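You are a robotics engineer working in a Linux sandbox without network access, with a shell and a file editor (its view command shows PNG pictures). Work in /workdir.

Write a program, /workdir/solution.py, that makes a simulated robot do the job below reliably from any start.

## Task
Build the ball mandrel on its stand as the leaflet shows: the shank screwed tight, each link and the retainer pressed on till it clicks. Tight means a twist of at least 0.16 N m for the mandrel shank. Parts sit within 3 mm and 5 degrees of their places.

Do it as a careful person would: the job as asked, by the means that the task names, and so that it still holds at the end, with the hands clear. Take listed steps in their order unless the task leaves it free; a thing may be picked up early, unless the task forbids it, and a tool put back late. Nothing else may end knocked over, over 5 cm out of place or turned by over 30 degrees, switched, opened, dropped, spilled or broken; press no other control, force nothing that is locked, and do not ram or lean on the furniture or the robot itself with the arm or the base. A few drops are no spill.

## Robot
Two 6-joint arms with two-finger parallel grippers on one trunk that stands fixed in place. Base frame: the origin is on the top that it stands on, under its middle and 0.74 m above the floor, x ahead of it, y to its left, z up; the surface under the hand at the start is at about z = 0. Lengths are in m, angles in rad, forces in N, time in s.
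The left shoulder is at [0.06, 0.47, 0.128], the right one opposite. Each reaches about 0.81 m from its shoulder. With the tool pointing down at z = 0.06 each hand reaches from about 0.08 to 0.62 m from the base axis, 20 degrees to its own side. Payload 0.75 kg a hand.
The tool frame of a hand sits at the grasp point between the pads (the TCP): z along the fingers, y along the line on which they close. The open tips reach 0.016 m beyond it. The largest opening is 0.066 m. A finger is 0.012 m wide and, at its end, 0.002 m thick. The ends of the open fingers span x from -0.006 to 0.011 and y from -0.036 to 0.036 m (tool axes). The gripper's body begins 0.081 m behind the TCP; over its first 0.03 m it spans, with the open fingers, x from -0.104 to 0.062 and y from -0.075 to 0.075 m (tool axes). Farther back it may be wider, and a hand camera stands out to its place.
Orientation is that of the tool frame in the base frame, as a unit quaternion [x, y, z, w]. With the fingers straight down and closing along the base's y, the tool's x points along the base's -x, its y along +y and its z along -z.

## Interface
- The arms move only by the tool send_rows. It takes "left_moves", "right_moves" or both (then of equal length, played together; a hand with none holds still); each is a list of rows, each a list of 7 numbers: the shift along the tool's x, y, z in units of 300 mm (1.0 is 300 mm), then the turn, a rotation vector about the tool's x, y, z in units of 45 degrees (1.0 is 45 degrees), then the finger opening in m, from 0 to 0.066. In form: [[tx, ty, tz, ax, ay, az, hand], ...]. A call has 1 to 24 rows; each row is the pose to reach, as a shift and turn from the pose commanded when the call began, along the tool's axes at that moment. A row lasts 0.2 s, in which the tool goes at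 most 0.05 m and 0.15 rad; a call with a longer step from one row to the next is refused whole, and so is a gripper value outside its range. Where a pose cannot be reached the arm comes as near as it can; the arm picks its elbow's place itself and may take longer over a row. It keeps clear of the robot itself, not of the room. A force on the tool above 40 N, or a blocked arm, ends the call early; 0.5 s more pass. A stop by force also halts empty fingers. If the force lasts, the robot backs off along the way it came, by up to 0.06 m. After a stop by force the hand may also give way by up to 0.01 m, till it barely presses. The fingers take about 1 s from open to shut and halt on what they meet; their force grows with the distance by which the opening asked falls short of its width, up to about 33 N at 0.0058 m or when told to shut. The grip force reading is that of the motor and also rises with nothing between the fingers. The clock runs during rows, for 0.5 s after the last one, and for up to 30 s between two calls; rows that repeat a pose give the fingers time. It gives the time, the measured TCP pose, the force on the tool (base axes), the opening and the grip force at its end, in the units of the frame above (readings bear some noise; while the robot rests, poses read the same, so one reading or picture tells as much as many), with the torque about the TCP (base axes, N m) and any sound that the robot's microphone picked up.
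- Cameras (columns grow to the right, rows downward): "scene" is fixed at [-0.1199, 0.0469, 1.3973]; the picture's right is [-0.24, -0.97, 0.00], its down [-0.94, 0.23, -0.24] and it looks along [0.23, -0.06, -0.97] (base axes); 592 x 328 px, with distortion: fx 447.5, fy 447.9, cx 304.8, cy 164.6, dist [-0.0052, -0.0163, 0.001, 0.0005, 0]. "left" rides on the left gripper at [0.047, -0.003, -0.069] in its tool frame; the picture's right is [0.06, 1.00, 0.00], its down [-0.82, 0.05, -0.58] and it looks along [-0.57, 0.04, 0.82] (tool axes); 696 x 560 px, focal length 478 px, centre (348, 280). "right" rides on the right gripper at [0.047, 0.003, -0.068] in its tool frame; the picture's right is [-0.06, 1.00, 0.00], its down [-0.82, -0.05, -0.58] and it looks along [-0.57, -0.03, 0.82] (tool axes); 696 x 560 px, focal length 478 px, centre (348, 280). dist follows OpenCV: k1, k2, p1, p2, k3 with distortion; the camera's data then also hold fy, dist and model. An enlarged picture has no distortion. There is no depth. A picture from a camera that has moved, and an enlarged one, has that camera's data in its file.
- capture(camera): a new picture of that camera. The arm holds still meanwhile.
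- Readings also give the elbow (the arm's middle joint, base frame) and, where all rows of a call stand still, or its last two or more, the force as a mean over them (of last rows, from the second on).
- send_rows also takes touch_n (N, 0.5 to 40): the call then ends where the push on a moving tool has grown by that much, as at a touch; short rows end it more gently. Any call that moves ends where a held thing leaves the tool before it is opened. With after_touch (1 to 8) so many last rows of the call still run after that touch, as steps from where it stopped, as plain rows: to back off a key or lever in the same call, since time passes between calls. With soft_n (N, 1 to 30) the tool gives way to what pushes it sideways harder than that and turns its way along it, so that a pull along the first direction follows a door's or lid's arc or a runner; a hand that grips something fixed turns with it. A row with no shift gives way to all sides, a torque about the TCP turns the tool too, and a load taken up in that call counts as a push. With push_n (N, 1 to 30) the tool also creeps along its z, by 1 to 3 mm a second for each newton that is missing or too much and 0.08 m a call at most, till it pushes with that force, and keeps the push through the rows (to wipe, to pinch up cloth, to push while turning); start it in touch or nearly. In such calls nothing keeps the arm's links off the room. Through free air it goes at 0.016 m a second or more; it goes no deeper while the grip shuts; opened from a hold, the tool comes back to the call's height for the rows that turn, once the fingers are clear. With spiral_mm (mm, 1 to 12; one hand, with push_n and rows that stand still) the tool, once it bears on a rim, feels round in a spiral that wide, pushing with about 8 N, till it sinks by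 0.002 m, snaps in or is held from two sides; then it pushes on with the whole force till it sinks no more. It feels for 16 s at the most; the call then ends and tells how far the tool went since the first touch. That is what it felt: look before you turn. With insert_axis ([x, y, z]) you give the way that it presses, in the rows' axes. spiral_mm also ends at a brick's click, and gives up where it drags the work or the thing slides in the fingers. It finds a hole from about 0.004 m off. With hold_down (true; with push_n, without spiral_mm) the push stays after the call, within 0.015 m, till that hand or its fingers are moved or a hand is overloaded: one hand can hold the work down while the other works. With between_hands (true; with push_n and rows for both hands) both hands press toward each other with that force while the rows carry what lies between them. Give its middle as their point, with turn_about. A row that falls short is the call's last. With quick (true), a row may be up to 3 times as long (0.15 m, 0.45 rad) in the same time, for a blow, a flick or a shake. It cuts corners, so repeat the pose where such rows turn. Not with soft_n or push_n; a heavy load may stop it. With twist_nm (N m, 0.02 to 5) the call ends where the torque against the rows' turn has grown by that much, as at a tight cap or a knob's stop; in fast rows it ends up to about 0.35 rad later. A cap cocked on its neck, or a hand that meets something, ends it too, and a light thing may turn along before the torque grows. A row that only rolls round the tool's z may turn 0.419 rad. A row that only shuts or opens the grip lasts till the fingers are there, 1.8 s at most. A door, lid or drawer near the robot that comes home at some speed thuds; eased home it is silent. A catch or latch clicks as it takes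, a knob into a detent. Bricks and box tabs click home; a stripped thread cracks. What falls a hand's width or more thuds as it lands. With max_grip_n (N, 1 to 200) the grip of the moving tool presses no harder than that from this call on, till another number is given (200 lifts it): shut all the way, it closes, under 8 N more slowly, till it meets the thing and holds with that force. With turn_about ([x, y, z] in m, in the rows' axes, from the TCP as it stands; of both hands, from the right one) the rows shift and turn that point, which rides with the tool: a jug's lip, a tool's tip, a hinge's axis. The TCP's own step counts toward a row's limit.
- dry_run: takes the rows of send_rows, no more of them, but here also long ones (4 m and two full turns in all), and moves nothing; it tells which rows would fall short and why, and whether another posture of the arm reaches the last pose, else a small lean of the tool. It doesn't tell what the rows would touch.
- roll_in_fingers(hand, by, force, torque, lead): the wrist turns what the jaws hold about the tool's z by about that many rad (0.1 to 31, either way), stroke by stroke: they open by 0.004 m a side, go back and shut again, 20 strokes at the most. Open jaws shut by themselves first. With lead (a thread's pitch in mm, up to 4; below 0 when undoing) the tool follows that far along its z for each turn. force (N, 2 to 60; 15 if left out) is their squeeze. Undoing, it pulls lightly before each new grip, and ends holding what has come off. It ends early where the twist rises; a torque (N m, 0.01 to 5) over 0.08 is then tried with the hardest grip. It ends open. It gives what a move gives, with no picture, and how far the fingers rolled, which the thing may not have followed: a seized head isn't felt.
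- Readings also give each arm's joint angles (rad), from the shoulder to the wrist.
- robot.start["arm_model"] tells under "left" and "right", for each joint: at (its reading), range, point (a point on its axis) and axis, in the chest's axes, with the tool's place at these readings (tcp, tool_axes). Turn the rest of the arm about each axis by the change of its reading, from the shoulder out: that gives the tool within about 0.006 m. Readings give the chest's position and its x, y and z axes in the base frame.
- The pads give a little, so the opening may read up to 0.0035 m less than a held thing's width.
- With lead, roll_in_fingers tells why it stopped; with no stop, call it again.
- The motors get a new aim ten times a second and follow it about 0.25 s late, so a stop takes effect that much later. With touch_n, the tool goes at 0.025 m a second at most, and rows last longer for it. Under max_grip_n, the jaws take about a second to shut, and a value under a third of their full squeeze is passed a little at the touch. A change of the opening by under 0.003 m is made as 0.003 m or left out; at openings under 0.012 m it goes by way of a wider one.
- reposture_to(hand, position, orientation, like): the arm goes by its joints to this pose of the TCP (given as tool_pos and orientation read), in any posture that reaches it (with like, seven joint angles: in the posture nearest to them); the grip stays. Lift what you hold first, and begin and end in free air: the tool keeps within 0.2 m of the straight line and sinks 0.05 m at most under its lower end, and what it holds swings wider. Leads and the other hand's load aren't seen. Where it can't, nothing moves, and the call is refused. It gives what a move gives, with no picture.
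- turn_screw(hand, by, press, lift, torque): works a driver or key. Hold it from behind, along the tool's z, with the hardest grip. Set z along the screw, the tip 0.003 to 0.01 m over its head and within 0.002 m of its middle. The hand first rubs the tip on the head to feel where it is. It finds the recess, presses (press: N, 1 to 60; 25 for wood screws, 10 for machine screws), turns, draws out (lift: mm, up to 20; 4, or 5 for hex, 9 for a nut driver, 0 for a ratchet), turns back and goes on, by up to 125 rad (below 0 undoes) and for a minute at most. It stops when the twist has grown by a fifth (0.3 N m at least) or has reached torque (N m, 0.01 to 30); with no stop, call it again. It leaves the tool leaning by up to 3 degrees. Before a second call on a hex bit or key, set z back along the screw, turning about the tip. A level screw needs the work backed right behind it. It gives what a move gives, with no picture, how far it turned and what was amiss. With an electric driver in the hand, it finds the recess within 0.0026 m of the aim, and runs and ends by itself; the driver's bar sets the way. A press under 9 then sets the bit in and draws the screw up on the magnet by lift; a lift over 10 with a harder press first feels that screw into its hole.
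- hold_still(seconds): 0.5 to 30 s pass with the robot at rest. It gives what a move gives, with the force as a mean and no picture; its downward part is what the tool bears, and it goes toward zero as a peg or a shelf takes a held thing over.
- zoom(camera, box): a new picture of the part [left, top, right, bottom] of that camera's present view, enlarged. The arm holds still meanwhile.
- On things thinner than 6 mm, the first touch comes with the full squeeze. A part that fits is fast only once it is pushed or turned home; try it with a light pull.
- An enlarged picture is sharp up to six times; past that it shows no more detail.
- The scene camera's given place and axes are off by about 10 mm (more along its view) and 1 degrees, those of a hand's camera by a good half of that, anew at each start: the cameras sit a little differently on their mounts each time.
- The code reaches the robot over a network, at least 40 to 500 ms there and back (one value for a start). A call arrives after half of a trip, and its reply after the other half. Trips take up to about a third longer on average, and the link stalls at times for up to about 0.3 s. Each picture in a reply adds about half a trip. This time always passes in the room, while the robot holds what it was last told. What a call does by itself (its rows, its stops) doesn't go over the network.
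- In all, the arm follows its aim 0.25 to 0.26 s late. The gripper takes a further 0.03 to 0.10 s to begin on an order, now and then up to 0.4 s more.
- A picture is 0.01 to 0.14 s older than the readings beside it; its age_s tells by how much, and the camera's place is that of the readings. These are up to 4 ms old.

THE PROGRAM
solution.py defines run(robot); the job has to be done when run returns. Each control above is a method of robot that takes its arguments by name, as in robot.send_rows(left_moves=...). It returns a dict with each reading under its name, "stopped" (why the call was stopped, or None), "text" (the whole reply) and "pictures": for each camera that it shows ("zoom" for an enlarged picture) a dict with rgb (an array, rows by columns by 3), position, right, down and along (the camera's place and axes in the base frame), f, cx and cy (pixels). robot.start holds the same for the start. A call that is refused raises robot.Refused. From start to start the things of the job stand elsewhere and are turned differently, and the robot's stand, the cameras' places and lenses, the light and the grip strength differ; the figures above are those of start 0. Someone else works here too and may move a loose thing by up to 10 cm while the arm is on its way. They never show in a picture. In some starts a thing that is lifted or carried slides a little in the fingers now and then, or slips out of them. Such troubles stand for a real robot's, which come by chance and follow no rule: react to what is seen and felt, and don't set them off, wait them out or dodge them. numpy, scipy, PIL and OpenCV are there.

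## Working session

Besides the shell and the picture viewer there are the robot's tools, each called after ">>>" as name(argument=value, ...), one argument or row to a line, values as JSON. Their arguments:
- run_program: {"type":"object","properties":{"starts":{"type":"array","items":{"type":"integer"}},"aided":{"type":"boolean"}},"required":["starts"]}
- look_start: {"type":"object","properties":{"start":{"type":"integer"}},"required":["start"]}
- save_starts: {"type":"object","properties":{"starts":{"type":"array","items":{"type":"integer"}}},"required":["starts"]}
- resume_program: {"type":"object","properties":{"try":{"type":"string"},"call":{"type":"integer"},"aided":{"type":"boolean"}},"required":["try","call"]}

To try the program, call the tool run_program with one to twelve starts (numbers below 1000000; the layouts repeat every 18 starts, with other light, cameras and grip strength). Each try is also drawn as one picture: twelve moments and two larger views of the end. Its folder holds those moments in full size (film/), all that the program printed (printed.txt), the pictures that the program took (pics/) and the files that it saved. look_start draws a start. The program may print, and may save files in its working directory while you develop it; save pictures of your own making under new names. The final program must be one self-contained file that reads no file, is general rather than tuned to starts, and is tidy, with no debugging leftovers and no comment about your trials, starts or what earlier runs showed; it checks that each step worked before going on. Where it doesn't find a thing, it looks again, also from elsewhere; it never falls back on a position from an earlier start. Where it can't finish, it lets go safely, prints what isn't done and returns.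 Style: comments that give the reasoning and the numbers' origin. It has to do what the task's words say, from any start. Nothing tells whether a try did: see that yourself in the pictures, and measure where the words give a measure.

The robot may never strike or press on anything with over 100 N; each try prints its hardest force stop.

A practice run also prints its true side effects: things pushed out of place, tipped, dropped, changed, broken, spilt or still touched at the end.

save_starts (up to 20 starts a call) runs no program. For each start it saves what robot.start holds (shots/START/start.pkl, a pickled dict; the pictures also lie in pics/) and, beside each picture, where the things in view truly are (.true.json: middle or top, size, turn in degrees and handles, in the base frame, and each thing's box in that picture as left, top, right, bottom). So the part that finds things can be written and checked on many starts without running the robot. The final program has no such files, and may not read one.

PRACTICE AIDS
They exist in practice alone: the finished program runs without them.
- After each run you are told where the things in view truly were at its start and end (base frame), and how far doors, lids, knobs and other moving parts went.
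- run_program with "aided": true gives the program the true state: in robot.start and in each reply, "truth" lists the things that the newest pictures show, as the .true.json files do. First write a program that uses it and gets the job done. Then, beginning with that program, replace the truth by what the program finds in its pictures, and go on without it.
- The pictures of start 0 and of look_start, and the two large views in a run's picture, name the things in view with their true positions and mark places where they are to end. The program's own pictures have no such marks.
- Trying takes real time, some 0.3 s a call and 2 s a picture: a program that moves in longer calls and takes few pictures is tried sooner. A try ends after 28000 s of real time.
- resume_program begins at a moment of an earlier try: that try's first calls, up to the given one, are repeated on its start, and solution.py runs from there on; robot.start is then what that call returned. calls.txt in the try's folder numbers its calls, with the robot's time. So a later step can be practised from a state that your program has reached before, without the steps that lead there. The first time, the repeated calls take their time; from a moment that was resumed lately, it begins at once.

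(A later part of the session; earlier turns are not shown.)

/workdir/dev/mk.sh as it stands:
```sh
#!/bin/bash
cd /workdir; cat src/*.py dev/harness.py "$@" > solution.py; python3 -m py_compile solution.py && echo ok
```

```bash
cd /workdir && cat src/g_find.py src/h_job.py
```

```text
# ---------------------------------------------------------------- searching a picture

def find_leaflet(view):
    """The likeliest pose of the leaflet, a bright, printed rectangle of known size and slope, and
    before it how well that fits: rim, print and edges each count up to 1."""
    light = np.log(view.smooth.min(2) + 10)
    size = int(0.05 * view.f / max(view.eye[2], 0.5)) | 1
    paper = cv2.morphologyEx(light, cv2.MORPH_CLOSE, np.ones((size, size), np.uint8))
    ink = cv2.blur(np.clip(paper - light - 0.12, 0, 0.3), (size, size))
    paper -= np.median(paper)

    def on_page(across, up):
        return PAGE[0] + np.outer(across, PAGE[1] - PAGE[0]) + np.outer(up, PAGE[3] - PAGE[0])

    # Samples 15 mm inside and outside the rim, and all over the page.
    steps, ones = np.linspace(0.08, 0.92, 8), np.ones(8)
    inner, outer = (on_page(np.r_[steps, steps, ones * by / 420, 1 - ones * by / 420],
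                            np.r_[ones * by / 297, 1 - ones * by / 297, steps, steps]) for by in (15, -15))
    middle = on_page(*np.mgrid[0.1:0.9:6j, 0.12:0.8:4j].reshape(2, -1))
    places = np.c_[np.mgrid[-0.8:0.9:0.015, -0.7:0.7:0.015].reshape(2, -1).T, np.zeros(114 * 94)]
    places = places[(np.linalg.norm(places, axis=1) < 0.85) & view.inside(view.project(places), -60)]
    found = []
    for yaw in np.arange(0, 360, 5) * DEG:
        turn = rot(yaw * UP)
        spots = places[unit((places - view.eye) * [1, 1, 0]) @ turn[:, 1] > -0.1]

        def sample(picture, points):
            pixels = view.project(spots[:, None] + points @ turn.T).astype(np.float32)
            return cv2.remap(picture, pixels, None, cv2.INTER_LINEAR, borderValue=np.nan)

        if len(spots):
            rim = np.nan_to_num(np.clip(sample(paper, inner) - sample(paper, outer), -0.1, 0.1) / 0.1, nan=0.2)
            printed = np.minimum(np.clip(sample(ink, middle) / 0.03, 0, 1), 1 + sample(paper, middle) / 0.15)
            spilt = np.clip(sample(ink, outer) / 0.06, 0, 1)
            merit = rim.mean(1) + np.nan_to_num(printed.clip(-1, 1), nan=0.4).mean(1) - 0.3 * np.nan_to_num(spilt).mean(1)
            found.append((merit.max(), frame(spots[merit.argmax()], turn)))
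    rim = Lines(PAGE[[0, 1, 2, 3, 0]])
    fits = [(merit, refine(view, rim, pose, PAGE[:2].mean(0), pose, doubt((20, 20, 3), (0.5, 0.5, 5)), 0.008))
            for merit, pose in sorted(found, key=lambda item: -item[0])[:3]]
    merit, fit = max(fits, key=lambda item: item[0] + item[1].score)
    return merit + fit.score, flat(fit.pose)


# The table within the arms' reach, in cells of 3 mm, at about the height of the parts' middles.
CELL = 3 * MM
TABLE = np.dstack([*np.mgrid[-0.3:0.75:CELL, -0.6:0.6:CELL], np.full((350, 400), 0.012)])


def spots(view, balls, hulls, large=False):
    """Places that differ from the table round them, the plainest first, each with its colour. large
    asks for brass of the stand's size. What lies behind the balls or the hulls (sets of corners) is left out."""
    covered = np.zeros(view.size[::-1], np.uint8)
    for ball in balls[view.depth(balls[:, :3]) > 1.5 * balls[:, 3]]:
        cv2.circle(covered, view.project(ball[:3]).astype(int), int(view.f * ball[3] / view.depth(ball[:3])), 1, -1)
    for corners in hulls:
        if view.depth(corners).min() > 0.01:
            cv2.fillConvexPoly(covered, cv2.convexHull(view.project(corners).astype(np.int32)), 1)
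    pixels = view.project(TABLE).astype(np.float32)
    free = cv2.remap(covered, pixels, None, cv2.INTER_NEAREST, borderValue=1) == 0
    colours = view.colours(pixels)
    core = free & (np.linalg.norm(TABLE - [0.25, 0, 0], axis=2) < 0.3)
    if core.sum() < 500:
        return []
    table = np.median(colours[core], 0)
    colours[~free] = table

    def against(ground):
        change = np.log((colours + 12) / (ground + 12.0))
        return change.mean(2), change[..., 0] - change[..., 2]

    light, warmth = against(table)
    bare = free & (abs(light) < 0.4) & (abs(warmth) < 0.12)
    if large:
        strength = cv2.GaussianBlur(warmth.clip(-0.4, 0.4), (0, 0), 0.025 / CELL)
    else:
        light, warmth = against(cv2.medianBlur(colours.astype(np.uint8), 45))
        strength = cv2.GaussianBlur(np.minimum(abs(light) + abs(warmth), 0.7), (0, 0), 0.006 / CELL)
        # Less whatever runs on straight for 12 cm: edges of the table, joints in the floor, poles.
        strokes = [cv2.line(np.zeros((41, 41), np.uint8), *(np.int32(20.5 + side * heading(angle)[:2])
                                                            for side in (-20, 20)), 1)
                   for angle in np.arange(0, 180, 10) * DEG]
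        strength -= np.max([cv2.morphologyEx(strength, cv2.MORPH_OPEN, stroke) for stroke in strokes], 0)
        strength = cv2.GaussianBlur(strength, (0, 0), 0.008 / CELL)
    # A thing on the table has bare table on most sides; one on the floor or the next bench has not.
    around, apart = (81, 41) if large else (51, 13)
    bare, free = (cv2.blur(np.float32(cells), (around, around)) for cells in (bare, free))
    strength *= np.clip((bare / (free + 0.01) - 0.35) / 0.35, 0, 1)
    peaks = np.argwhere((strength == cv2.dilate(strength, np.ones((apart, apart), np.uint8))) & (strength > 0.06))
    warmth = cv2.GaussianBlur(warmth, (0, 0), 0.01 / CELL)
    return [(TABLE[i, j], warmth[i, j]) for i, j in sorted(peaks, key=lambda peak: -strength[tuple(peak)])]


def tint(view, shape, pose):
    """How much lighter and how much warmer than the table a thing looks (logarithms)."""
    inside = np.zeros(view.size[::-1], np.uint8)
    cv2.fillConvexPoly(inside, cv2.convexHull(outline(view, shape, pose, 2 * MM, True)[1].astype(np.int32)), 1)
    if not inside.any():
        return 0.0, 0.0
    change = np.log((view.smooth[inside > 0] + 12) / (np.median(view.smooth[::8, ::8], (0, 1)) + 12))
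    return np.percentile(change.mean(1), 70), np.mean(change[:, 0] - change[:, 2])


# The tilts (degrees) in which a part rests: a link lies on its collar and its ball end.
RESTS = {"shank": (90, 0), "steel link": (103, 0), "black link": (103, 0), "ball": (0, 90), "retainer": (0, 90, 180)}


def see_resting(view, kind, near, tilt, reach):
    """The best fit of a part that rests at that tilt with its bulk within reach of a point."""
    shape, spread = SHAPES[kind], doubt((20, 20, 6), (1.5, 1.5, 8))
    lying = 0 < tilt < 180
    fit = locate(view, shape, [resting(shape, near, yaw * DEG, tilt * DEG) for yaw in range(0, 360 * lying + 1, 15)],
                 shape.bulk, reach, spread, tries=8, grain=1.3 * MM)
    if lying and fit.score > 0.3:
        # Its gleams and its shadow run beside the true outline, and a barrel also fits end for end.
        yaw = bearing(fit.pose[:3, 2])
        poses = [resting(shape, fit.pivot + heading(yaw + k * np.pi / 2) * by * MM, yaw + flip, tilt * DEG)
                 for k in range(4) for by in (2, 5) for flip in (0, np.pi)]
        fit = max([fit] + [refine(view, shape, pose, shape.bulk, pose, spread, 1.5 * MM) for pose in poses],
                  key=lambda fit: fit.score)
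    return fit


def is_coloured_like(kind, light, warmth):
    if kind == "retainer":
        return warmth < -0.35
    if kind in ("shank", "ball"):
        return warmth > 0.2
    return abs(warmth) < 0.25 and (light < -0.25) == (kind == "black link")


def as_it_rests(view, kind, fit, tilt):
    """The part that a fit stands for, slid along the line of sight till it rests on the table."""
    shape = SHAPES[kind]
    yaw = bearing(fit.pose[:3, 2]) if 0 < tilt < 180 else 0.0
    height = put(resting(shape, fit.pivot, yaw, tilt * DEG), shape.bulk)[2]
    return Part(kind, resting(shape, view.on_level(view.project(fit.pivot), height), yaw, tilt * DEG))


def identify(view, place, warmth):
    """The part that lies at a spot of that colour, or None. The shapes of the two links differ
    too little to tell them apart, so their colour does."""
    kinds = (["shank", "ball"] * bool(warmth > 0.05) + ["steel link", "black link"] * bool(-0.25 < warmth < 0.4)
             + ["retainer"] * bool(warmth < -0.08))
    best, found = 0.55, None
    for kind in kinds:
        for tilt in RESTS[kind]:
            fit = see_resting(view, kind, place, tilt, 0.02)
            # The rarer rests have plainer outlines, which fit by chance more easily.
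            merit = fit.score - 0.15 * (tilt != RESTS[kind][0])
            if merit > best and is_coloured_like(kind, *tint(view, SHAPES[kind], fit.pose)):
                best, found = merit, as_it_rests(view, kind, fit, tilt)
    if found: log("  identified", found.kind, round(best, 2), found.middle.round(3), round(found.tilt / DEG))  #DEV
    return found


def see_stand(view, guesses, reach, spread):
    pivot = 0.02 * UP
    poses = [pose for guess in guesses for pose in at_depths(view, guess, pivot, (-15, 0, 15))]
    return max((refine(view, STAND, pose, pivot, pose, spread, 2 * MM, (8, 6, 5, 4, 3, 2, 1.5, 1.2, 1, 1))
                for _, pose in search(view, STAND, poses, pivot, reach, 2 * MM)[:3]), key=lambda fit: fit.score)
# ---------------------------------------------------------------- finding one's way about

class Bench:
    """The arms, the cameras and what is known of the things on the table."""

    # Places (x, y, heading in degrees) for the left hand, from which it looks over the table;
    # they lie higher than the leaflet's top. The right hand takes their mirror images.
    OUTLOOKS = ((0.3, 0.3, -60), (0.3, 0.2, -20), (0.3, 0.25, -120))

    def __init__(self, robot):
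        self.robot = robot
        self.arms = [Arm(robot, name) for name in ("left", "right")]
        self.scene = Scene(robot)
        self.room = Room(self.arms)
        self.survey = Survey(self.room)

    def other(self, arm):
        return self.arms[1 - self.arms.index(arm)]

    def park(self, arm):
        """High up on its own side, where it is clear of the work and hides little."""
        joints = arm.chain.inverse(frame([0.3, 0.45 * arm.side, 0.33], tool_axes(-0.08 * arm.side, 0)))
        if abs(joints - arm.joints).max() < 0.15:
            return
        if self.room.leaflet is None:
            arm.travel([arm.joints - 0.3 * np.eye(6)[1], joints])
        elif not self.room.go(arm, joints):
            raise Trouble("there is no way home for the %s arm" % arm.name)

    def cameras(self):
        """The scene camera with the arms out of its way, then the hands' cameras from several places."""
        for arm in self.arms:
            self.park(arm)
        yield self.scene
        for arm in self.arms:
            for x, y, yaw in self.OUTLOOKS:
                joints = arm.solve(frame([x, y * arm.side, 0.31], tool_axes(yaw * arm.side * DEG, -10 * DEG)))
                if joints is not None and self.room.go(arm, joints):
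                    yield arm
            yield self.scene
            self.park(arm)

    def spots(self, view, large=False):
        room = self.room
        balls = np.vstack([room.BODY] + [arm.balls(arm.joints) for arm in self.arms] + [p.balls for p in room.stack])
        hulls = [] if room.leaflet is None else [put(room.leaflet, PAGE * 1.05)]
        if not large:
            hulls += [put(room.stand, room.PLATE * scale) for scale in ([1.03, 1.03, 0.7], [0.3, 0.2, 3.4])]
        return spots(view, balls, hulls, large)

    def find_fixtures(self):
        """The leaflet, which is the one tall thing about, and the stand."""
        room, leaflet = self.room, (0, None)
        for camera in self.cameras():
            view = camera.look()
            leaflet = max(leaflet, find_leaflet(view), key=lambda found: found[0])
            log("leaflet", round(leaflet[0], 2), leaflet[1][:2, 3].round(3), round(bearing(leaflet[1][:3, 0]) / DEG))  #DEV
            room.leaflet = leaflet[1] if leaflet[0] > 1.7 else None
            for place, _ in self.spots(view, large=True)[:4]:
                if room.stand is None:
                    close = camera.look(place, 0.22)
                    guesses = [frame(place * [1, 1, 0], rot(yaw * DEG * UP)) for yaw in range(0, 180, 10)]
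                    fit = see_stand(close, guesses, 0.04, doubt(25, (2, 2, 8)))
                    log("stand", round(fit.score, 2), fit.pose[:3, 3].round(3), np.round(tint(close, STAND, fit.pose), 2)); snap("stand", close, (STAND, fit.pose))  #DEV
                    if fit.score > 0.55 and tint(close, STAND, fit.pose)[1] > 0.15:
                        room.stand = flat(frame(close.on_level(close.project(fit.pivot), 0.02), fit.pose[:3, :3]))
            if room.stand is not None and leaflet[0] > 1.9:
                return
        if room.stand is None:
            raise Trouble("the stand is nowhere to be seen")
        room.leaflet = leaflet[1]

    def survey_arm(self, arm):
        """Looks at the stand from five postures that differ as much as the room allows."""
        self.park(self.other(arm))
        room, sights = self.room, []
        distances, target, postures = room.gauge(arm), room.stand[:3, 3] + 0.03 * UP, []
        for yaw, pitch, away in product(range(0, 360, 15), (0, 20, 40), (0.18, 0.23)):
            axes = tool_axes(yaw * DEG, pitch * DEG)
            pose = frame(target - axes @ put(arm.mount, away * UP), axes)
            joints = arm.solve(pose, 0.2)
            sight = np.c_[np.linspace(target, put(pose, arm.mount[:3, 3]), 10)[4:], np.zeros(6)]
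            if joints is not None and min(distances(arm.balls(joints)).min(), 2 * distances(sight).min()) > 0.05:
                if abs(joints[5]) < 2:
                    postures.append(joints)
        tried = []
        while postures and len(sights) < 5 and len(tried) < 10:
            # First the plainest posture, since nothing is known yet of the arm's errors.
            merits = [min(norm(joints - last) for last in tried) if tried else -norm(joints[[3, 5]])
                      for joints in postures]
            tried.append(postures.pop(int(np.argmax(merits))))
            if room.go(arm, tried[-1]):
                view = arm.look()
                guesses = [turned(room.stand, yaw * DEG * UP, target) for yaw in (-7, 0, 7)]
                fit = see_stand(view, guesses, 0.05 if len(sights) > 1 else 0.08, doubt(20, 8))
                log(arm.name, "stand", round(fit.score, 2), tried[-1].round(2), fmt(gap(fit.pose, room.stand))); snap("cal", view, (STAND, fit.pose))  #DEV
                if fit.score > 0.6:
                    sights.append(fit)
                    self.survey.add(arm, fit.pose)
        log(arm.name, "errors", (arm.errors / DEG).round(1), len(postures), room.stand[:2, 3])  #DEV
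        if len(sights) < 2:
            raise Trouble("the %s hand's camera cannot make out the stand" % arm.name)

    def aim_scene_camera(self):
        """The scene camera is off by centimetres on the table; the surveyed stand sets it right."""
        for arm in self.arms:
            self.park(arm)
        view = self.scene.look(self.room.stand[:3, 3], 0.24)
        fit = see_stand(view, [self.room.stand], 0.06, doubt(25, 1))
        log("scene", round(fit.score, 2), fmt(gap(fit.pose, self.room.stand)))  #DEV
        if fit.score > 0.55:
            correction = self.room.stand @ inv(fit.pose)
            self.scene.pose, self.room.leaflet = correction @ self.scene.pose, flat(correction @ self.room.leaflet)

    def prepare(self):
        for arm in self.arms:
            found = arm.find_mount(self.robot.start["pictures"][arm.name])
            self.park(arm)
            if not found:
                arm.find_mount(self.robot.capture(camera=arm.name)["pictures"][arm.name])
        self.find_fixtures()
        for arm in self.arms:
            self.survey_arm(arm)
        self.room.margin = 0.02
        self.aim_scene_camera()

    def take_stock(self, kinds):
        """Looks about till a loose part of each of the kinds is known."""
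        room = self.room

        def missing():
            return Counter(kinds) - Counter(part.kind for part in room.loose)

        for camera in self.cameras() if missing() else ():
            for place, warmth in self.spots(camera.look())[:14]:
                if missing() and all(norm((place - part.middle)[:2]) > 0.025 for part in room.loose):
                    view = camera.look(place, 0.15)
                    view.blockers += [(STAND, room.stand)] + [(part.shape, part.pose) for part in room.stack]
                    part = identify(view, place, warmth)
                    snap("spot", view, *([(part.shape, part.pose)] if part else []))  #DEV
                    if part and missing()[part.kind] and all(norm(part.middle - known.middle) > 0.02
                                                             for known in room.loose):
                        room.loose.append(part)
            if not missing():
                break
        log("stock; missing", dict(missing()))  #DEV
```

```bash
cd /workdir && sed -n 1,300p src/i_job.py
```

```text
# ---------------------------------------------------------------- the job

ORDER = ["shank", "ball", "steel link", "ball", "black link", "ball", "retainer"]

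# pads: how high on the part it is gripped (mm); the shank near its centre of mass, or it swivels.
# depth: how far along the tool's z that point lies (mm); the tips stay some 4 mm off the table.
# slant: the best angle (degrees) between the fingers and the part's axis; the hand's camera then
#   sees the part's mouth, and the hand clears both the table and the stand.
# seat: the height (mm) of the face that carries the next part.
# caught: how far (mm) it has to be over the top of the stack to stay there when let go.
Handling = namedtuple("Handling", "pads depth slant seat caught")
HANDLING = {"shank": Handling(34, 8, 68, 60, 5.5), "ball": Handling(9, 11, 25, 18, 6),
            "steel link": Handling(10, 10, 78, 14, 6), "black link": Handling(10, 10, 78, 14, 6),
            "retainer": Handling(9, 11, 25, 18, 6)}
PADS_X, TIPS_Z = 4 * MM, 16 * MM    # the middle of the fingertips in tool axes
PITCHES = np.arange(-35, 46, 10) * DEG      # within these the hand's body clears the table
BACK = frame(-0.045 * UP)
LEAD = 1.75 * MM                    # the stud's thread is M12

Grasp = namedtuple("Grasp", "cost arm part hold opening fits")


def slant(held):
    """The angle from the fingers to the axis of a part at that pose in the tool, about the tool's y."""
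    return float(np.arctan2(-held[0, 2], -held[2, 2]))


def carrying(held, mouth, yaw):
    """The tool pose, heading that way, in which a part in the fingers stands upright at a point."""
    axes = tool_axes(yaw, slant(held))
    axes = rot(swing(axes @ held[:3, 2], UP)) @ axes
    return frame(mouth - axes @ held[:3, 3], axes)


def awkwardness(joints):
    return 0.25 * abs(joints[3]) + 0.1 * abs(joints[5]) + max(0, 0.8 - joints[4]) + max(0, 1.0 - joints[2])


class Job(Bench):

    def __init__(self, robot):
        super().__init__(robot)
        self.done = 0

    def seat(self, count):
        """Where a part belongs that has so many others under it."""
        height = POST_TOP + sum(HANDLING[kind].seat for kind in ORDER[:count]) * MM
        return self.room.stand[:3, 3] + height * UP

    def top(self):
        return max([STUD_TOP] + [part.pose[2, 3] + part.shape.height for part in self.room.stack])

    def withdraw(self, arm):
        """Leaves close quarters by the way that was noted on coming."""
        if arm.exit is not None:
            (pose, opening), arm.exit = arm.exit, None
            if arm.held is None and arm.grip < opening:
                arm.fingers(opening)
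            arm.settle(pose, 6, 6, tries=3, pace=0.02)

    # ------------------------------------------------------------ picking up and putting down

    def placings(self, arm, held):
        """(cost, heading, posture over the stack, posture at the seat) for putting a held part on, best first."""
        room, found = self.room, []
        seat = self.seat(len(room.stack))
        distances, beside = room.gauge(arm, self.arms), room.gauge(arm, self.arms + room.stack)
        for yaw in np.arange(0, 360, 10) * DEG:
            over, down = (arm.solve(carrying(held, point, yaw), 0.2) for point in (self.over_stack(), seat))
            if over is not None and down is not None:
                clearance = min(distances(arm.balls(over)).min(), beside(arm.balls(down)[FINGER_COUNT:]).min())
                if clearance > 0.008:
                    found.append((40 * max(0, 0.03 - clearance) + awkwardness(down), yaw, over, down))
        return sorted(found, key=lambda option: option[0])

    def over_stack(self):
        return self.room.stand[:3, 3] + (self.top() + 0.03) * UP

    def grasps(self, part):
        """The ways to take a loose part, best first. Those that don't fit the stand serve to move it."""
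        handling, shape, found, placings = HANDLING[part.kind], part.shape, [], {}
        lying = abs(part.tilt - np.pi / 2) < 1
        for arm in self.arms:
            distances = self.room.gauge(arm, self.arms + [part])
            for turn, pitch in product(range(0, 360, 90 if lying else 15), PITCHES):
                lengthwise = lying and turn % 180 == 90
                width = shape.height if lengthwise else 2 * shape.radius
                axes = tool_axes(part.yaw + turn * DEG, pitch)
                point = put(part.pose, shape.middle if lengthwise else handling.pads * MM * UP)
                point[2] = max(point[2], handling.pads * MM if part.tilt == 0 else 9 * MM)
                pose = frame(point - axes @ [PADS_X, 0, handling.depth * MM], axes)
                stops = [arm.solve(pose @ frame(-back * UP)) for back in (0, 0.02, 0.045)]
                if any(joints is None for joints in stops) or width > OPEN - 0.01:
                    continue
                # The fingers open less widely where something lies close by.
                for play in (9 * MM, 6 * MM, 3.5 * MM):
                    gaps = np.array([distances(arm.balls(joints, width + 2 * play)) for joints in stops])
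                    fingers, hand = gaps[:, :FINGER_COUNT, :-1].min(), gaps[:, FINGER_COUNT:].min()
                    if fingers > 0.4 * play:
                        break
                if fingers < MM or hand < 0.008:
                    continue
                held = inv(pose) @ part.pose
                key = (arm, round(slant(held) / DEG))
                if not lengthwise and abs(key[1]) <= 90 and key not in placings:
                    placings[key] = self.placings(arm, held)
                fits = not lengthwise and bool(placings.get(key))
                cost = (abs(abs(key[1]) - handling.slant) / 30 + 1.0 * (key[1] < -10) + awkwardness(stops[0])
                        + 40 * max(0, 0.02 - hand) + 100 * max(0, 0.015 - fingers - play)
                        + 1.5 * norm(point - arm.chain.shoulder) + (placings[key][0][0] if fits else 10))
                found.append(Grasp(cost, arm, part, inv(held), width + 2 * play, fits))
        return sorted(found, key=lambda grasp: grasp.cost)

    def see_loose(self, arm, part, afresh):
        """Sets a loose part's pose right from the hand's camera; tells whether it lay about as thought."""
        view, before, tilt = arm.look(), Part(part.kind, part.pose), round(part.tilt / DEG)
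        view.blockers.append((STAND, self.room.stand))
        if afresh:
            fit = see_resting(view, part.kind, part.middle, tilt, 0.025)
            part.pose = as_it_rests(view, part.kind, fit, tilt).pose
        fit = locate(view, part.shape, [part.pose], part.shape.bulk, 6 * MM, doubt((8, 8, 2), (1.5, 1.5, 5)))
        light, warmth = tint(view, part.shape, fit.pose)
        log("  loose", round(fit.score, 2), fmt(gap(fit.pose, before.pose))[:3], round(light, 2), round(warmth, 2)); snap("loose", view, (part.shape, fit.pose))  #DEV
        if fit.score < 0.45:
            self.room.loose.remove(part)
            raise Trouble("the %s is no longer where it was" % part.kind)
        yaw = bearing(fit.pose[:3, 2]) if 0 < tilt < 180 else before.yaw
        part.pose = resting(part.shape, fit.pivot, yaw, before.tilt)
        return norm(part.middle - before.middle) < 0.015 and abs(wrap(yaw - before.yaw)) < 15 * DEG

    def see_held(self, arm, view):
        """Where the part sits in the fingers: it swivels and slides there."""
        held, pose = arm.held, arm.pose @ arm.held.pose
        pivot = HANDLING[held.kind].pads * MM * UP
        for swivels, reach in (((-12, -6, 0, 6, 12), 0.008), (range(-60, 61, 6), 0.02)):
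            guesses = [guess for angle in swivels for guess in at_depths(
                view, turned(pose, angle * DEG * arm.pose[:3, 1], put(pose, pivot)), pivot, (-4, 0, 4))]
            fit = locate(view, held.shape, guesses, pivot, reach, doubt(4, 8), tries=3)
            if fit.score > 0.45:
                break
        seen = inv(arm.pose) @ fit.pose
        log("  held", round(fit.score, 2), (put(seen, pivot) / MM).round(1), "slant", round(slant(seen) / DEG, 1), "side", round(seen[1, 2] / DEG, 1), "w", arm.opening); snap("held", view, (held.shape, fit.pose))  #DEV
        if fit.score > 0.35:
            upright = turned(held.pose, swing(held.pose[:3, 2], seen[:3, 2]), np.zeros(3))
            held.pose = shifted(upright, put(seen, pivot) - put(upright, pivot))

    def pick(self, grasps):
        """Takes a part by the first of the grasps to which there is a way; gives that grasp."""
        for grasp in grasps[:8]:
            arm, part = grasp.arm, grasp.part
            self.park(self.other(arm))
            arm.grip = min(grasp.opening, OPEN)
            before, at = (arm.chain.inverse(part.pose @ grasp.hold @ back) for back in (BACK, np.eye(4)))
            if self.room.go(arm, before, [at]):
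                break
        else:
            raise Trouble("there is no way to take a part that is needed")
        log("pick", part.kind, arm.name, "slant", round(slant(inv(grasp.hold)) / DEG), "cost", round(grasp.cost, 2), "open", round(grasp.opening, 3), at.round(2), part.middle.round(3))  #DEV
        arm.settle(part.pose @ grasp.hold @ BACK, 4, 4)
        arm.exit = (arm.pose, arm.grip)
        if not self.see_loose(arm, part, afresh=True):
            raise Trouble("the %s lies otherwise than it seemed" % part.kind)
        arm.settle(part.pose @ grasp.hold @ frame(-0.022 * UP), 1.5, 3)
        if not self.see_loose(arm, part, afresh=False):
            raise Trouble("the %s has moved" % part.kind)
        arm.settle(part.pose @ grasp.hold, 1, 1.2, pace=0.008)
        arm.fingers(0)
        log("  shut", arm.opening, fmt(gap(part.pose @ grasp.hold, arm.pose)), round(arm.pushing, 1))  #DEV
        self.room.loose.remove(part)
        # The pads give by up to 3.5 mm.
        width = 2 * part.shape.radius if abs(grasp.hold[2, 1]) < 0.5 else part.shape.height
        if not -5 * MM < arm.opening - width < 2 * MM:
            raise Trouble("the fingers did not close on the %s as they should" % part.kind)
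        arm.held, arm.exit = Part(part.kind, inv(arm.pose) @ part.pose), None
        arm.step(np.r_[0.06 * UP, 0, 0, 0], pace=0.015)
        self.see_held(arm, arm.look())
        return grasp

    def lower(self, arm, goal, entry, firm):
        """Lets a held part down toward a pose till it bears on something with firm (N). Nothing can
        touch it while it is more than entry above that pose, so the push read there is all friction."""
        friction = -np.inf
        for _ in range(45):
            miss = arm.miss(goal)
            left = -miss[2]
            if left > entry + 1.5 * MM or friction == -np.inf:
                friction = max(friction, arm.pushing)
            log("    ", fmt(miss)[:5], round(arm.pushing, 1), round(friction, 1))  #DEV
            if arm.pushing > min(friction + firm, 20) or left < -MM or arm.cut_short:
                return
            if left < entry - 4 * MM:
                # Once it is on, the pin guides it and the hand has to follow.
                arm.nudge(shifted(goal, -miss[:3] - 3.5 * MM * UP), rest=2)
            else:
                wait = entry < left < entry + 4 * MM and norm(miss[:2]) > MM
                arm.nudge(shifted(goal, (left - (0.3 if wait else 2) * MM) * UP), rest=2)

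    def put_down(self, arm):
        """Lays the held part on a free piece of the table, in the best rest that this grip allows."""
        held, room, found = arm.held, self.room, []

        def tilt(pitch):
            return np.arccos(np.clip((tool_axes(0, pitch) @ held.pose[:3, 2])[2], -1, 1))

        pitch = min(np.arange(-35, 46) * DEG, key=lambda pitch: min(
            abs(tilt(pitch) / DEG - rest) + 6 * k for k, rest in enumerate(RESTS[held.kind])))
        height = resting(held.shape, (0, 0), 0, tilt(pitch))[2, 3]
        self.park(self.other(arm))
        distances = room.gauge(arm)
        for x, y, yaw in room.dice.uniform([0.05, -0.3, -np.pi], [0.55, 0.3, np.pi], (400, 3)):
            axes = tool_axes(yaw, pitch)
            pose = frame([x, y, height] - axes @ held.pose[:3, 3], axes)
            over, down = (arm.solve(shifted(pose, up * UP), 0.2) for up in (0.05, 0))
            if over is not None and down is not None:
                hand = distances(arm.balls(down)[FINGER_COUNT:]).min()
                part = distances(put_balls(pose, held.balls))[:, :-1].min()
                if min(hand, part / 4) > 0.008:
                    found.append((awkwardness(down) + 3 * np.hypot(x - 0.2, y) + 20 * max(0, 0.07 - part), pose, over, down))
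        for _, pose, over, down in sorted(found, key=lambda option: option[0])[:6]:
            if room.go(arm, over, [down]):
                break
        else:
            raise Trouble("there is no place to put the %s down" % held.kind)
        log("put down", held.kind, pose[:3, 3].round(3), round(tilt(pitch) / DEG))  #DEV
        arm.settle(shifted(pose, 0.012 * UP), 3, 3)
        self.lower(arm, shifted(pose, -3 * MM * UP), 7 * MM, 3)
        self.let_go(arm)

    def let_go(self, arm):
        arm.held, arm.exit = None, (arm.pose @ BACK, arm.opening + 0.016)
        self.withdraw(arm)

    def fetch(self, kind):
        """Gives the arm that holds a part of that kind, in a grip that fits the stand."""
        for _ in range(4):
            # If looking for what is missing doesn't help, all that was known is doubted.
            for known in (self.room.loose, []):
                if not any(part.kind == kind for part in self.room.loose):
                    self.room.loose = known
                    self.take_stock(ORDER[len(self.room.stack):])
            parts = [part for part in self.room.loose if part.kind == kind]
            if not parts:
                raise Lost("the %s is nowhere to be seen" % kind)
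            grasp = self.pick(sorted((grasp for part in parts for grasp in self.grasps(part)), key=lambda g: g.cost))
            if grasp.fits:
                return grasp.arm
            self.put_down(grasp.arm)
        raise Trouble("the %s cannot be taken in a way that fits the stand" % kind)

    # ------------------------------------------------------------ seeing the stack

    def watch(self, arm, across=None):
        """Brings an idle hand's camera to look at the stack's top from the side, if there is room.
        The working hand's camera, which heads across, judges distance poorly; this one makes up for it."""
        target, found = self.room.stand[:3, 3] + (self.top() - 0.005) * UP, []
        distances, sight = self.room.gauge(arm), self.room.gauge(arm, self.room.stack)
        for side, (away, rise) in product(np.arange(10, 171, 10) * DEG * arm.side, ((0.3, 20), (0.38, 18), (0.24, 25))):
            # The camera looks 35 degrees off the fingers.
            axes = tool_axes(side + np.pi, (55 - rise) * DEG)
            pose = frame(target - axes @ put(arm.mount, away * UP), axes)
            joints = arm.solve(pose, 0.15)
            if joints is not None:
                clearance = distances(arm.balls(joints)).min()
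                line = sight(np.c_[np.linspace(target, put(pose, arm.mount[:3, 3]), 25)[3:], np.zeros(22)]).min()
                angle = 0 if across is None else abs(abs(wrap(side + np.pi - across)) - 115 * DEG)
                if clearance > 0.035 and line > 0.005:
                    found.append((angle + 30 * max(0, 0.03 - line) + 20 * max(0, 0.07 - clearance)
                                  + 0.15 * abs(joints - arm.joints).max() + 2 * abs(away - 0.3), joints))
        for _, joints in sorted(found, key=lambda option: option[0])[:4]:
            if abs(joints - arm.joints).max() < 0.1 or self.room.go(arm, joints):
                log("  watch", arm.name, round(_, 2))  #DEV
                return True
        log("  no watch")  #DEV
        return False

    def views(self, height):
        """Pictures of the stack at that height, from the hands that are near and face it."""
        at, views = self.room.stand[:3, 3] + height * UP, {}
        for arm in self.arms:
            local = put(inv(arm.pose @ arm.mount), at)
            if 0 < local[2] < 0.45 and norm(local[:2]) < 0.55 * local[2]:
                other = self.other(arm)
                views[arm] = arm.look(at, 0.12)
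                views[arm].blockers += [(Block(corners), other.pose) for corners in both_fingers(FINGER_BULK, other.opening)]
        return views

    def against_stack(self, views, part, count, rises, spread):
        """How far a part's mouth is from where its pose has it. Each picture measures it against the count
        parts under it, so that the camera's own place doesn't matter. None if the part isn't there."""
        members = [(POST, self.room.stand)] + [(under.shape, under.pose) for under in self.room.stack[:count]]
        stack, mouth = Group(members[-3:]), part.pose[:3, 3]
        pivot = self.seat(count) + 5 * MM * UP
        weight, pull, scores = np.diag(1 / (np.array(spread) * MM) ** 2), np.zeros(3), []
        for view in views:
            fingers, view.blockers = view.blockers, view.blockers + [(part.shape, part.pose)]
            base = locate(view, stack, [frame()], pivot, 8 * MM, doubt(2, 0.7))
            view.blockers = fingers + [(stack, base.pose)]
            fit = locate(view, part.shape, [shifted(part.pose, rise * MM * UP) for rise in rises], 4 * MM * UP,
                         7 * MM, doubt(2, 2), tries=3)
            seen = (fit.pose[:3, 3] - mouth) - (base.pivot - pivot)
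```

```bash
cd /workdir && sed -n 300,600p src/i_job.py; cat dev/t9.py
```

```text
            seen = (fit.pose[:3, 3] - mouth) - (base.pivot - pivot)
            log("   view", round(base.score, 2), round(fit.score, 2), "stack", ((base.pivot - pivot) / MM).round(1), "seen", (seen / MM).round(1), "cam", (seen @ view.pose[:3, :3] / MM).round(1), "tilt", (swing(part.pose[:3, 2], fit.pose[:3, 2]) / DEG).round(1)); snap("stack", view, (stack, base.pose), (part.shape, fit.pose))  #DEV
            if base.score > 0.45:
                scores.append(fit.score)
                if fit.score > 0.4:
                    # Good to 0.35 mm across the line of sight, and to 3 per cent along it.
                    along = np.outer(*[unit(mouth - view.eye)] * 2)
                    trust = (np.eye(3) - along) / (0.35 * MM) ** 2 + along / (0.03 * norm(mouth - view.eye)) ** 2
                    weight, pull = weight + trust, pull + trust @ seen
        if not scores:
            raise Trouble("the stack cannot be made out")
        return np.linalg.solve(weight, pull) if max(scores) > 0.4 else None

    def inspect(self):
        """How far the top part stands over its seat. If it isn't there, it counts as loose again."""
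        stack = self.room.stack
        part, seat = stack[-1], self.seat(len(stack) - 1)
        part.pose = frame(seat)
        for arm in [None] + self.arms:
            if arm is None or self.watch(arm):
                views = self.views(seat[2] + 0.01).values()
                offset = self.against_stack(views, part, len(stack) - 1, (0, 8, 16), (0.7, 0.7, 8)) if views else None
                if offset is not None:
                    log("  inspect", part.kind, (offset / MM).round(2))  #DEV
                    part.pose = frame(seat + max(offset[2], 0) * UP)
                    return offset[2]
        stack.pop()
        raise Trouble("the %s did not stay on" % part.kind)

    # ------------------------------------------------------------ putting a part on

    def true_mouth(self, arm):
        """How far the held part's mouth is, against the stack, from where the arm's joints put it."""
        views = self.views(self.top())
        self.see_held(arm, views[arm] if arm in views else arm.look())
        part = Part(arm.held.kind, arm.pose @ arm.held.pose)
        offset = self.against_stack(views.values(), part, len(self.room.stack), (0,), (3, 3, 2))
        if offset is None:
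            raise Trouble("the %s cannot be made out in the fingers" % part.kind)
        log("  mouth off", (offset / MM).round(1), "at", ((part.pose[:3, 3] + offset - self.room.stand[:3, 3] - self.top() * UP) / MM).round(1))  #DEV
        return offset

    def thread_on(self, arm, yaw):
        """Gets the held part's bore over the top of the stack, far enough to let go."""
        held, seat = arm.held, self.seat(len(self.room.stack))
        entry, offset = self.top() - seat[2], np.zeros(3)
        # The chamfers catch from 2 mm off. If they don't, the aim is varied by about half that.
        for attempt, aside in enumerate([0 * X, 0 * X, X, -X, Y, -Y]):
            for _ in range(3):
                arm.settle(carrying(held.pose, seat - offset + (entry + 8 * MM) * UP, yaw), 1.5, 2, pace=0.008)
                last, offset = offset, self.true_mouth(arm)
                if norm(offset - last) < 3 * MM and abs(arm.miss(carrying(held.pose, seat, yaw))[3:5]).max() < 3 * DEG:
                    break
            self.lower(arm, carrying(held.pose, seat - offset + 1.3 * MM * aside, yaw), entry, 4 + attempt)
            mouth = self.true_mouth(arm) + (arm.pose @ held.pose)[:3, 3] - seat
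            if entry - mouth[2] > HANDLING[held.kind].caught * MM and norm(mouth[:2]) < 3.5 * MM:
                return
            arm.step(np.r_[0.012 * UP, 0, 0, 0], pace=0.008)
        raise Trouble("the %s does not go on" % held.kind)

    def put_on(self, arm):
        held, stack = arm.held, self.room.stack
        for each in self.arms:
            each.heard = ""
        self.park(self.other(arm))
        for _, yaw, over, down in self.placings(arm, held.pose)[:5]:
            if self.room.go(arm, over, [down]):
                break
        else:
            raise Trouble("there is no way to the stand with the %s" % held.kind)
        log("carry", held.kind, round(yaw / DEG), round(_, 2), down.round(2))  #DEV
        arm.exit = (carrying(held.pose, self.over_stack(), yaw), arm.opening + 0.016)
        try:
            self.watch(self.other(arm), yaw)
            self.thread_on(arm, yaw)
            self.let_go(arm)
        finally:
            # Also a part that slipped out here may have landed on the pin: the next look tells.
            if arm.held is None:
                stack.append(Part(held.kind, frame(self.seat(len(stack)))))

    # ------------------------------------------------------------ screwing and pressing

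    def from_above(self, height, opening, leans, tips):
        """Brings a hand down over the top part till the point tips(lean) of the tool is on the part's
        axis at that height. Far from the shoulder the hand has to lean. Gives the arm and its pose."""
        room, found = self.room, []
        part, axis = room.stack[-1], room.stand[:3, 3]

        def pose(point, yaw, lean):
            return frame(point - tool_axes(yaw, lean) @ tips(lean), tool_axes(yaw, lean))

        for arm in self.arms:
            distances = room.gauge(arm, self.arms + room.stack)
            for yaw, lean, more in product(np.arange(0, 360, 15) * DEG, np.array(leans) * DEG, (0, 15 * DEG, 30 * DEG)):
                coming = lean + np.copysign(more, lean)
                over = arm.solve(pose(axis + (self.top() + 0.025) * UP, yaw, coming))
                down = arm.solve(pose(axis + height * UP, yaw, lean))
                if over is not None and down is not None and abs(coming) < 50 * DEG:
                    clearance = min(distances(arm.balls(joints, opening)).min() for joints in (over, down))
                    if clearance > 0.008:
                        cost = (awkwardness(down) + 3 * abs(coming) + 40 * max(0, 0.03 - clearance)
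                                + 2 * norm(axis - arm.chain.shoulder) + 0.5 * (coming < 0))
                        found.append((cost, arm, yaw, lean, over, down))
        for _, arm, yaw, lean, over, down in sorted(found, key=lambda option: option[0])[:8]:
            self.park(self.other(arm))
            arm.grip = opening
            if room.go(arm, over, [down]):
                break
        else:
            raise Trouble("there is no way to the %s from above" % part.kind)
        log("above", part.kind, arm.name, round(yaw / DEG), round(lean / DEG), round(_, 2), down.round(2))  #DEV
        arm.exit, seen = (arm.chain.forward(over), opening), part.pose
        arm.settle(shifted(arm.exit[0], -0.012 * UP), 2, 3)
        for up, level in ((8 * MM, 1.5), (0, 0.7)):
            view = arm.look()
            view.blockers += [(under.shape, under.pose) for under in room.stack[:-1]]
            fit = locate(view, part.shape, [seen], part.shape.bulk, 6 * MM, doubt((3, 3, 1.2), 2))
            log("  top", round(fit.score, 2), fmt(gap(fit.pose, part.pose))[:5]); snap("top", view, (part.shape, fit.pose))  #DEV
            seen = fit.pose if fit.score > 0.45 else seen
            goal = pose(put(seen, (height - part.pose[2, 3]) * UP), yaw, lean)
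            arm.settle(shifted(goal, up * UP), level, 2, pace=0.008)
        return arm, goal

    def roll_range(self, arm):
        """The readings of the last joint between which the hand can roll where it is."""
        distances, ends = self.room.gauge(arm, self.room.stack), []
        for way in (-1, 1):
            postures = [arm.joints]
            while abs(postures[-1][5] + 0.1 * way) < 2.75:
                ahead = postures[-1] + 0.1 * way * np.eye(6)[5]
                if distances(arm.balls(ahead)).min() < 0.012:
                    break
                postures.append(ahead)
            while len(postures) > 2 and not arm.allows([postures[-1]]):
                del postures[-2:]
            ends.append(postures[-1][5])
        return ends

    def tighten(self, arm, friction, end):
        """Turns on in small steps. Tells whether the twist came to 0.33 N m beyond the wrist's friction,
        twice what is asked for, or stayed over 0.22 N m while the pads slipped."""
        twists = []
        while len(twists) < 25 and arm.joints[5] > end - 0.2:
            arm.roll(0.03, rest=2)
            twists.append(arm.twisting - friction)
            log("   twist", round(twists[-1], 2), round(arm.joints[5], 3), arm.opening)  #DEV
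            if twists[-1] > 0.33 or sum(twist > 0.22 for twist in twists) > 5:
                return True
            if len(twists) > 7 and max(twists[-3:]) < 0.1:
                break
        return False

    def screw(self, part):
        """Runs the shank down stroke by stroke, gripping it half way up its barrel."""
        opening = 0.056
        arm, goal = self.from_above(POST_TOP + 0.034, opening, (0,), lambda lean: TIPS_Z * UP)
        self.watch(self.other(arm))
        end, beginning = self.roll_range(arm)
        readings = []
        for _ in range(5):
            arm.roll(0.03, rest=2)
            readings.append(arm.twisting)
        friction = max(np.mean(readings[2:]), 0.05)
        log("screw", round(end, 2), round(beginning, 2), np.round(readings, 2))  #DEV
        home, gone = arm.joints[5], 0.0
        # Four or five turns take it down; far more mean that the thread hasn't taken.
        while gone < 8 * 2 * np.pi:
            arm.roll(arm.joints[5] - beginning)
            arm.settle(frame(goal[:3, 3], rot(swing(arm.pose[:3, 2], -UP)) @ arm.pose[:3, :3]), 1.2, 3, tries=5)
            arm.fingers(0)
            if abs(arm.opening - 2 * part.shape.radius) > 4 * MM:
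                raise Trouble("the fingers did not close on the shank as they should")
            arm.roll(arm.joints[5] - end, LEAD, twist_nm=0.15)
            tight = arm.cut_short and self.tighten(arm, friction, end)
            gone += max(beginning - arm.joints[5], 0.5)
            log("  stroke", round(arm.joints[5], 2), fmt(gap(goal, arm.pose))[:3], round(arm.twisting, 2), tight)  #DEV
            if tight:
                arm.relax()
                if self.inspect() < 1.2 * MM:
                    break
                # Tight before it is down: it sits askew on the thread, and is backed out a little.
                arm.roll(max(arm.joints[5] - beginning, -3), LEAD)
            arm.fingers(opening)
        else:
            raise Trouble("the shank does not come tight")
        arm.fingers(opening)
        arm.roll(arm.joints[5] - home)
        self.withdraw(arm)

    def clicked(self):
        return any(sound in arm.heard for arm in self.arms for sound in ("snap", "click"))

    def press(self, part):
        """Pushes the top part down with the fingertips till it clicks. They bear on a link's
        collar, shut round its shaft; on the retainer's crown, shut; on a ball's face, astride the shaft."""
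        ball = part.kind == "ball"
        face = part.pose[2, 3] + HANDLING[part.kind].seat * MM
        # A leaning finger bears with its lower corner.
        arm, goal = self.from_above(face + 4 * MM, 0.032, (0, 12, 24, 36, -12, -24),
                                    lambda lean: [PADS_X + 4 * MM * np.sign(lean), 0, TIPS_Z])
        arm.fingers(0.022 if ball else 0)
        # The arm is soft, about 1 N for each mm of aim; the robot itself stops at 40 N.
        limit = 15 if ball else 36
        for _ in range(30):
            arm.step(np.r_[-np.clip(0.6 * (limit + 1 - arm.pushing), 1.5, 4) * MM * UP, 0, 0, 0], pace=0.002, rest=3)
            miss = gap(goal, arm.pose)
            log("   push", fmt(miss)[:5], round(arm.pushing, 1), arm.wrench[:3].round(1), arm.heard)  #DEV
            sunk = miss[2] - (part.pose[2, 3] - self.seat(len(self.room.stack) - 1)[2])
            if self.clicked() or arm.cut_short or arm.pushing > limit or sunk > 0.012 or norm(miss[:2]) > 6 * MM:
                break
        arm.relax()
        self.withdraw(arm)

    def finish(self, part):
        """Sees to it that the top part is home."""
        up = self.inspect()
        if part.kind == "shank":
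            self.screw(part)
        elif part.kind == "ball":
            if up > 1.5 * MM:
                self.press(part)
                if self.inspect() > 2 * MM:
                    raise Trouble("a ball sticks on its way down")
        else:
            if not self.clicked() or up > MM:
                self.press(part)
                # Unclicked it stands 0.7 mm higher; a click may also have gone unheard.
                if self.inspect() > (1.0 if self.clicked() else 0.15) * MM:
                    raise Trouble("the %s does not click home" % part.kind)

    # ------------------------------------------------------------ the whole

    def clear_up(self):
        """Gets both hands empty and out of the way, as far as that can be done."""
        for action, arm in product((self.withdraw, self.put_down, self.park, self.park), self.arms):
            try:
                if action != self.put_down or arm.held is not None:
                    action(arm)
            except (Trouble, self.robot.Refused) as trouble:
                log("  clear_up:", trouble)  #DEV
                continue

    def build(self):
        stack, setbacks = self.room.stack, 0
        while self.done < len(ORDER):
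            try:
                if len(stack) == self.done:
                    self.put_on(self.fetch(ORDER[self.done]))
                for arm in self.arms: checkpoint(self, "on%d" % self.done) if arm.side > 0 else 0  #DEV
                self.finish(stack[-1])
                self.done, setbacks = self.done + 1, 0
                checkpoint(self, "done%d" % self.done)  #DEV
            except (Trouble, self.robot.Refused) as trouble:
                log("TROUBLE", trouble)  #DEV
                setbacks += 3 if isinstance(trouble, Lost) else 1
                if setbacks > 7:
                    raise
                self.clear_up()


def run(robot):
    robot = Spy(robot); _register()  #DEV
    job = Job(robot)
    try:
        job.prepare()
        checkpoint(job, "prepared")  #DEV
        job.build()
    except (Trouble, robot.Refused) as trouble:
        print("Stopped: %s. Not done: %s." % (trouble, ", ".join(ORDER[job.done:])))
    else:
        print("The mandrel is built.")
    finally: dump(robot)  #DEV
    job.clear_up()
import sys; sys.path.insert(0,'/workdir/dev')
from lib import *
LAY=pickle.load(open('tmp/layouts.pkl','rb'))
class R:
    Refused=KeyError
    def __init__(s,st): s.start=st
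def setq(a,q): a.read_joints=np.array(q); a.reading=a.aim=a.chain.forward(q)
STAT=[]
def travel(a,path): STAT.append(len(path)); setq(a,path[-1]); a.opening=max(a.grip,0.02)
Arm.travel=travel; Arm.allows=lambda a,p:True
class Done(Exception): pass
def settle(a,g,*x,**k):
    q=a.chain.inverse(g,a.joints)
    if q is None: print('   unreachable settle')
    else: setq(a,q)
Arm.settle=settle
LOG=[]
import lib; lib.log=lambda *a: LOG.append(a)
def sim(k,jig=0):
    L=LAY[k]; job=Job(R(L['start'])); room=job.room
    for a in job.arms: job.park(a)
    room.stand,room.leaflet=L['stand'],L['leaflet']; room.margin=.02
    rng=np.random.default_rng(jig)
    room.loose=[Part(kind,pose) for kind,pose in L['parts']]; line=[]
    for n,kind in enumerate(ORDER):
        t0=time.time(); G=sorted((g for p in room.loose if p.kind==kind for g in job.grasps(p)),key=lambda g:g.cost); dt=time.time()-t0
        s='%s:%d/%d'%(kind[:3],sum(g.fits for g in G),len(G))
        try:
            for i,g in enumerate(G[:8]):
                arm=g.arm; job.park(job.other(arm)); arm.grip=g.opening
                if room.go(arm,arm.chain.inverse(g.part.pose@g.hold@BACK)): break
            else: raise Trouble('nopick')
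            s+=' %s#%d th%d c%.1f o%d'%(arm.name[0],i,round(slant(inv(g.hold))/DEG),g.cost,(g.opening-2*g.part.shape.radius)*500)
            room.loose.remove(g.part); arm.held=Part(kind,inv(g.hold)); arm.grip=0; arm.opening=2*g.part.shape.radius; settle(arm,shifted(g.part.pose@g.hold,.06*UP))
            for i,(c,yaw,over,down) in enumerate(job.placings(arm,arm.held.pose)[:5]):
                if room.go(arm,over): break
            else: raise Trouble('noplace')
            s+=' p#%d'%i; s+=' w%.1f'%LOG[-1][2] if job.watch(job.other(arm),yaw) else ' NOWATCH'
            settle(arm,arm.chain.forward(down)@BACK); arm.held=None; arm.grip=.04
            room.stack.append(Part(kind,frame(job.seat(n))))
            if kind!='ball':
                Arm.look=lambda a:(_ for _ in ()).throw(Done())
                try:
                    if kind=='shank': job.from_above(POST_TOP+.034,.056,(0,),lambda l:TIPS_Z*UP)
                    else: job.from_above(job.seat(n+1)[2]+.004,.032,(0,12,24,36,-12,-24),lambda lean:[PADS_X+4*MM*np.sign(lean),0,TIPS_Z])
                except Done: pass
                a=[l for l in LOG if l[0]=='above'][-1]; s+=' ab%s%d'%(a[2][0],a[4]); arm=job.arms[a[2]=='right']
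                if kind=='shank':
                    setq(arm,a[6]); s+=str(np.round(job.roll_range(arm),1)); s+='' if job.watch(job.other(arm)) else ' NOWATCH'
                settle(arm,arm.exit[0])
        except Trouble as e:
            s+=' !!!'+str(e)
            for a in job.arms: a.held=None
            if len(room.stack)==n: room.stack.append(Part(kind,frame(job.seat(n))))
        line.append(s)
    print(k,' | '.join(line),Counter(STAT),round(dt,1),flush=True); STAT.clear()
if __name__=='__main__':
    for k in eval(sys.argv[1]): sim(k)
```

```bash
cd /workdir && dev/mk.sh && cat dev/snaps.py && ls runs
```

```text
ok
import sys,glob,os; from mont import *
d=sorted(glob.glob('/workdir/runs/'+sys.argv[1]+'*'))[0]; pat=sys.argv[2] if len(sys.argv)>2 else '*'
fs=sorted(glob.glob(d+'/s*'+pat+'*.jpg'))
if len(sys.argv)>3: fs=eval('fs['+sys.argv[3]+']')
cols=int(sys.argv[4]) if len(sys.argv)>4 else 4
mont([cv2.imread(f) for f in fs],cols,w=int(sys.argv[5]) if len(sys.argv)>5 else 1600//cols,labels=[os.path.basename(f)[:-4] for f in fs]); print(len(fs))
002_start1
003_start16
003_start2
004_start0
005_start0
006_start0
006_start12
006_start9
007_start0
008_start0
009_start0
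010_start0
011_start0
012_start0
013_start0
014_start0
015_start0
016_start0
017_start0
018_start0
019_start0
020_start18
020_start19
020_start20
020_start21
020_start22
020_start23
020_start24
020_start25
020_start26
021_start27
021_start28
021_start29
021_start30
021_start31
021_start32
021_start33
021_start34
021_start35
```

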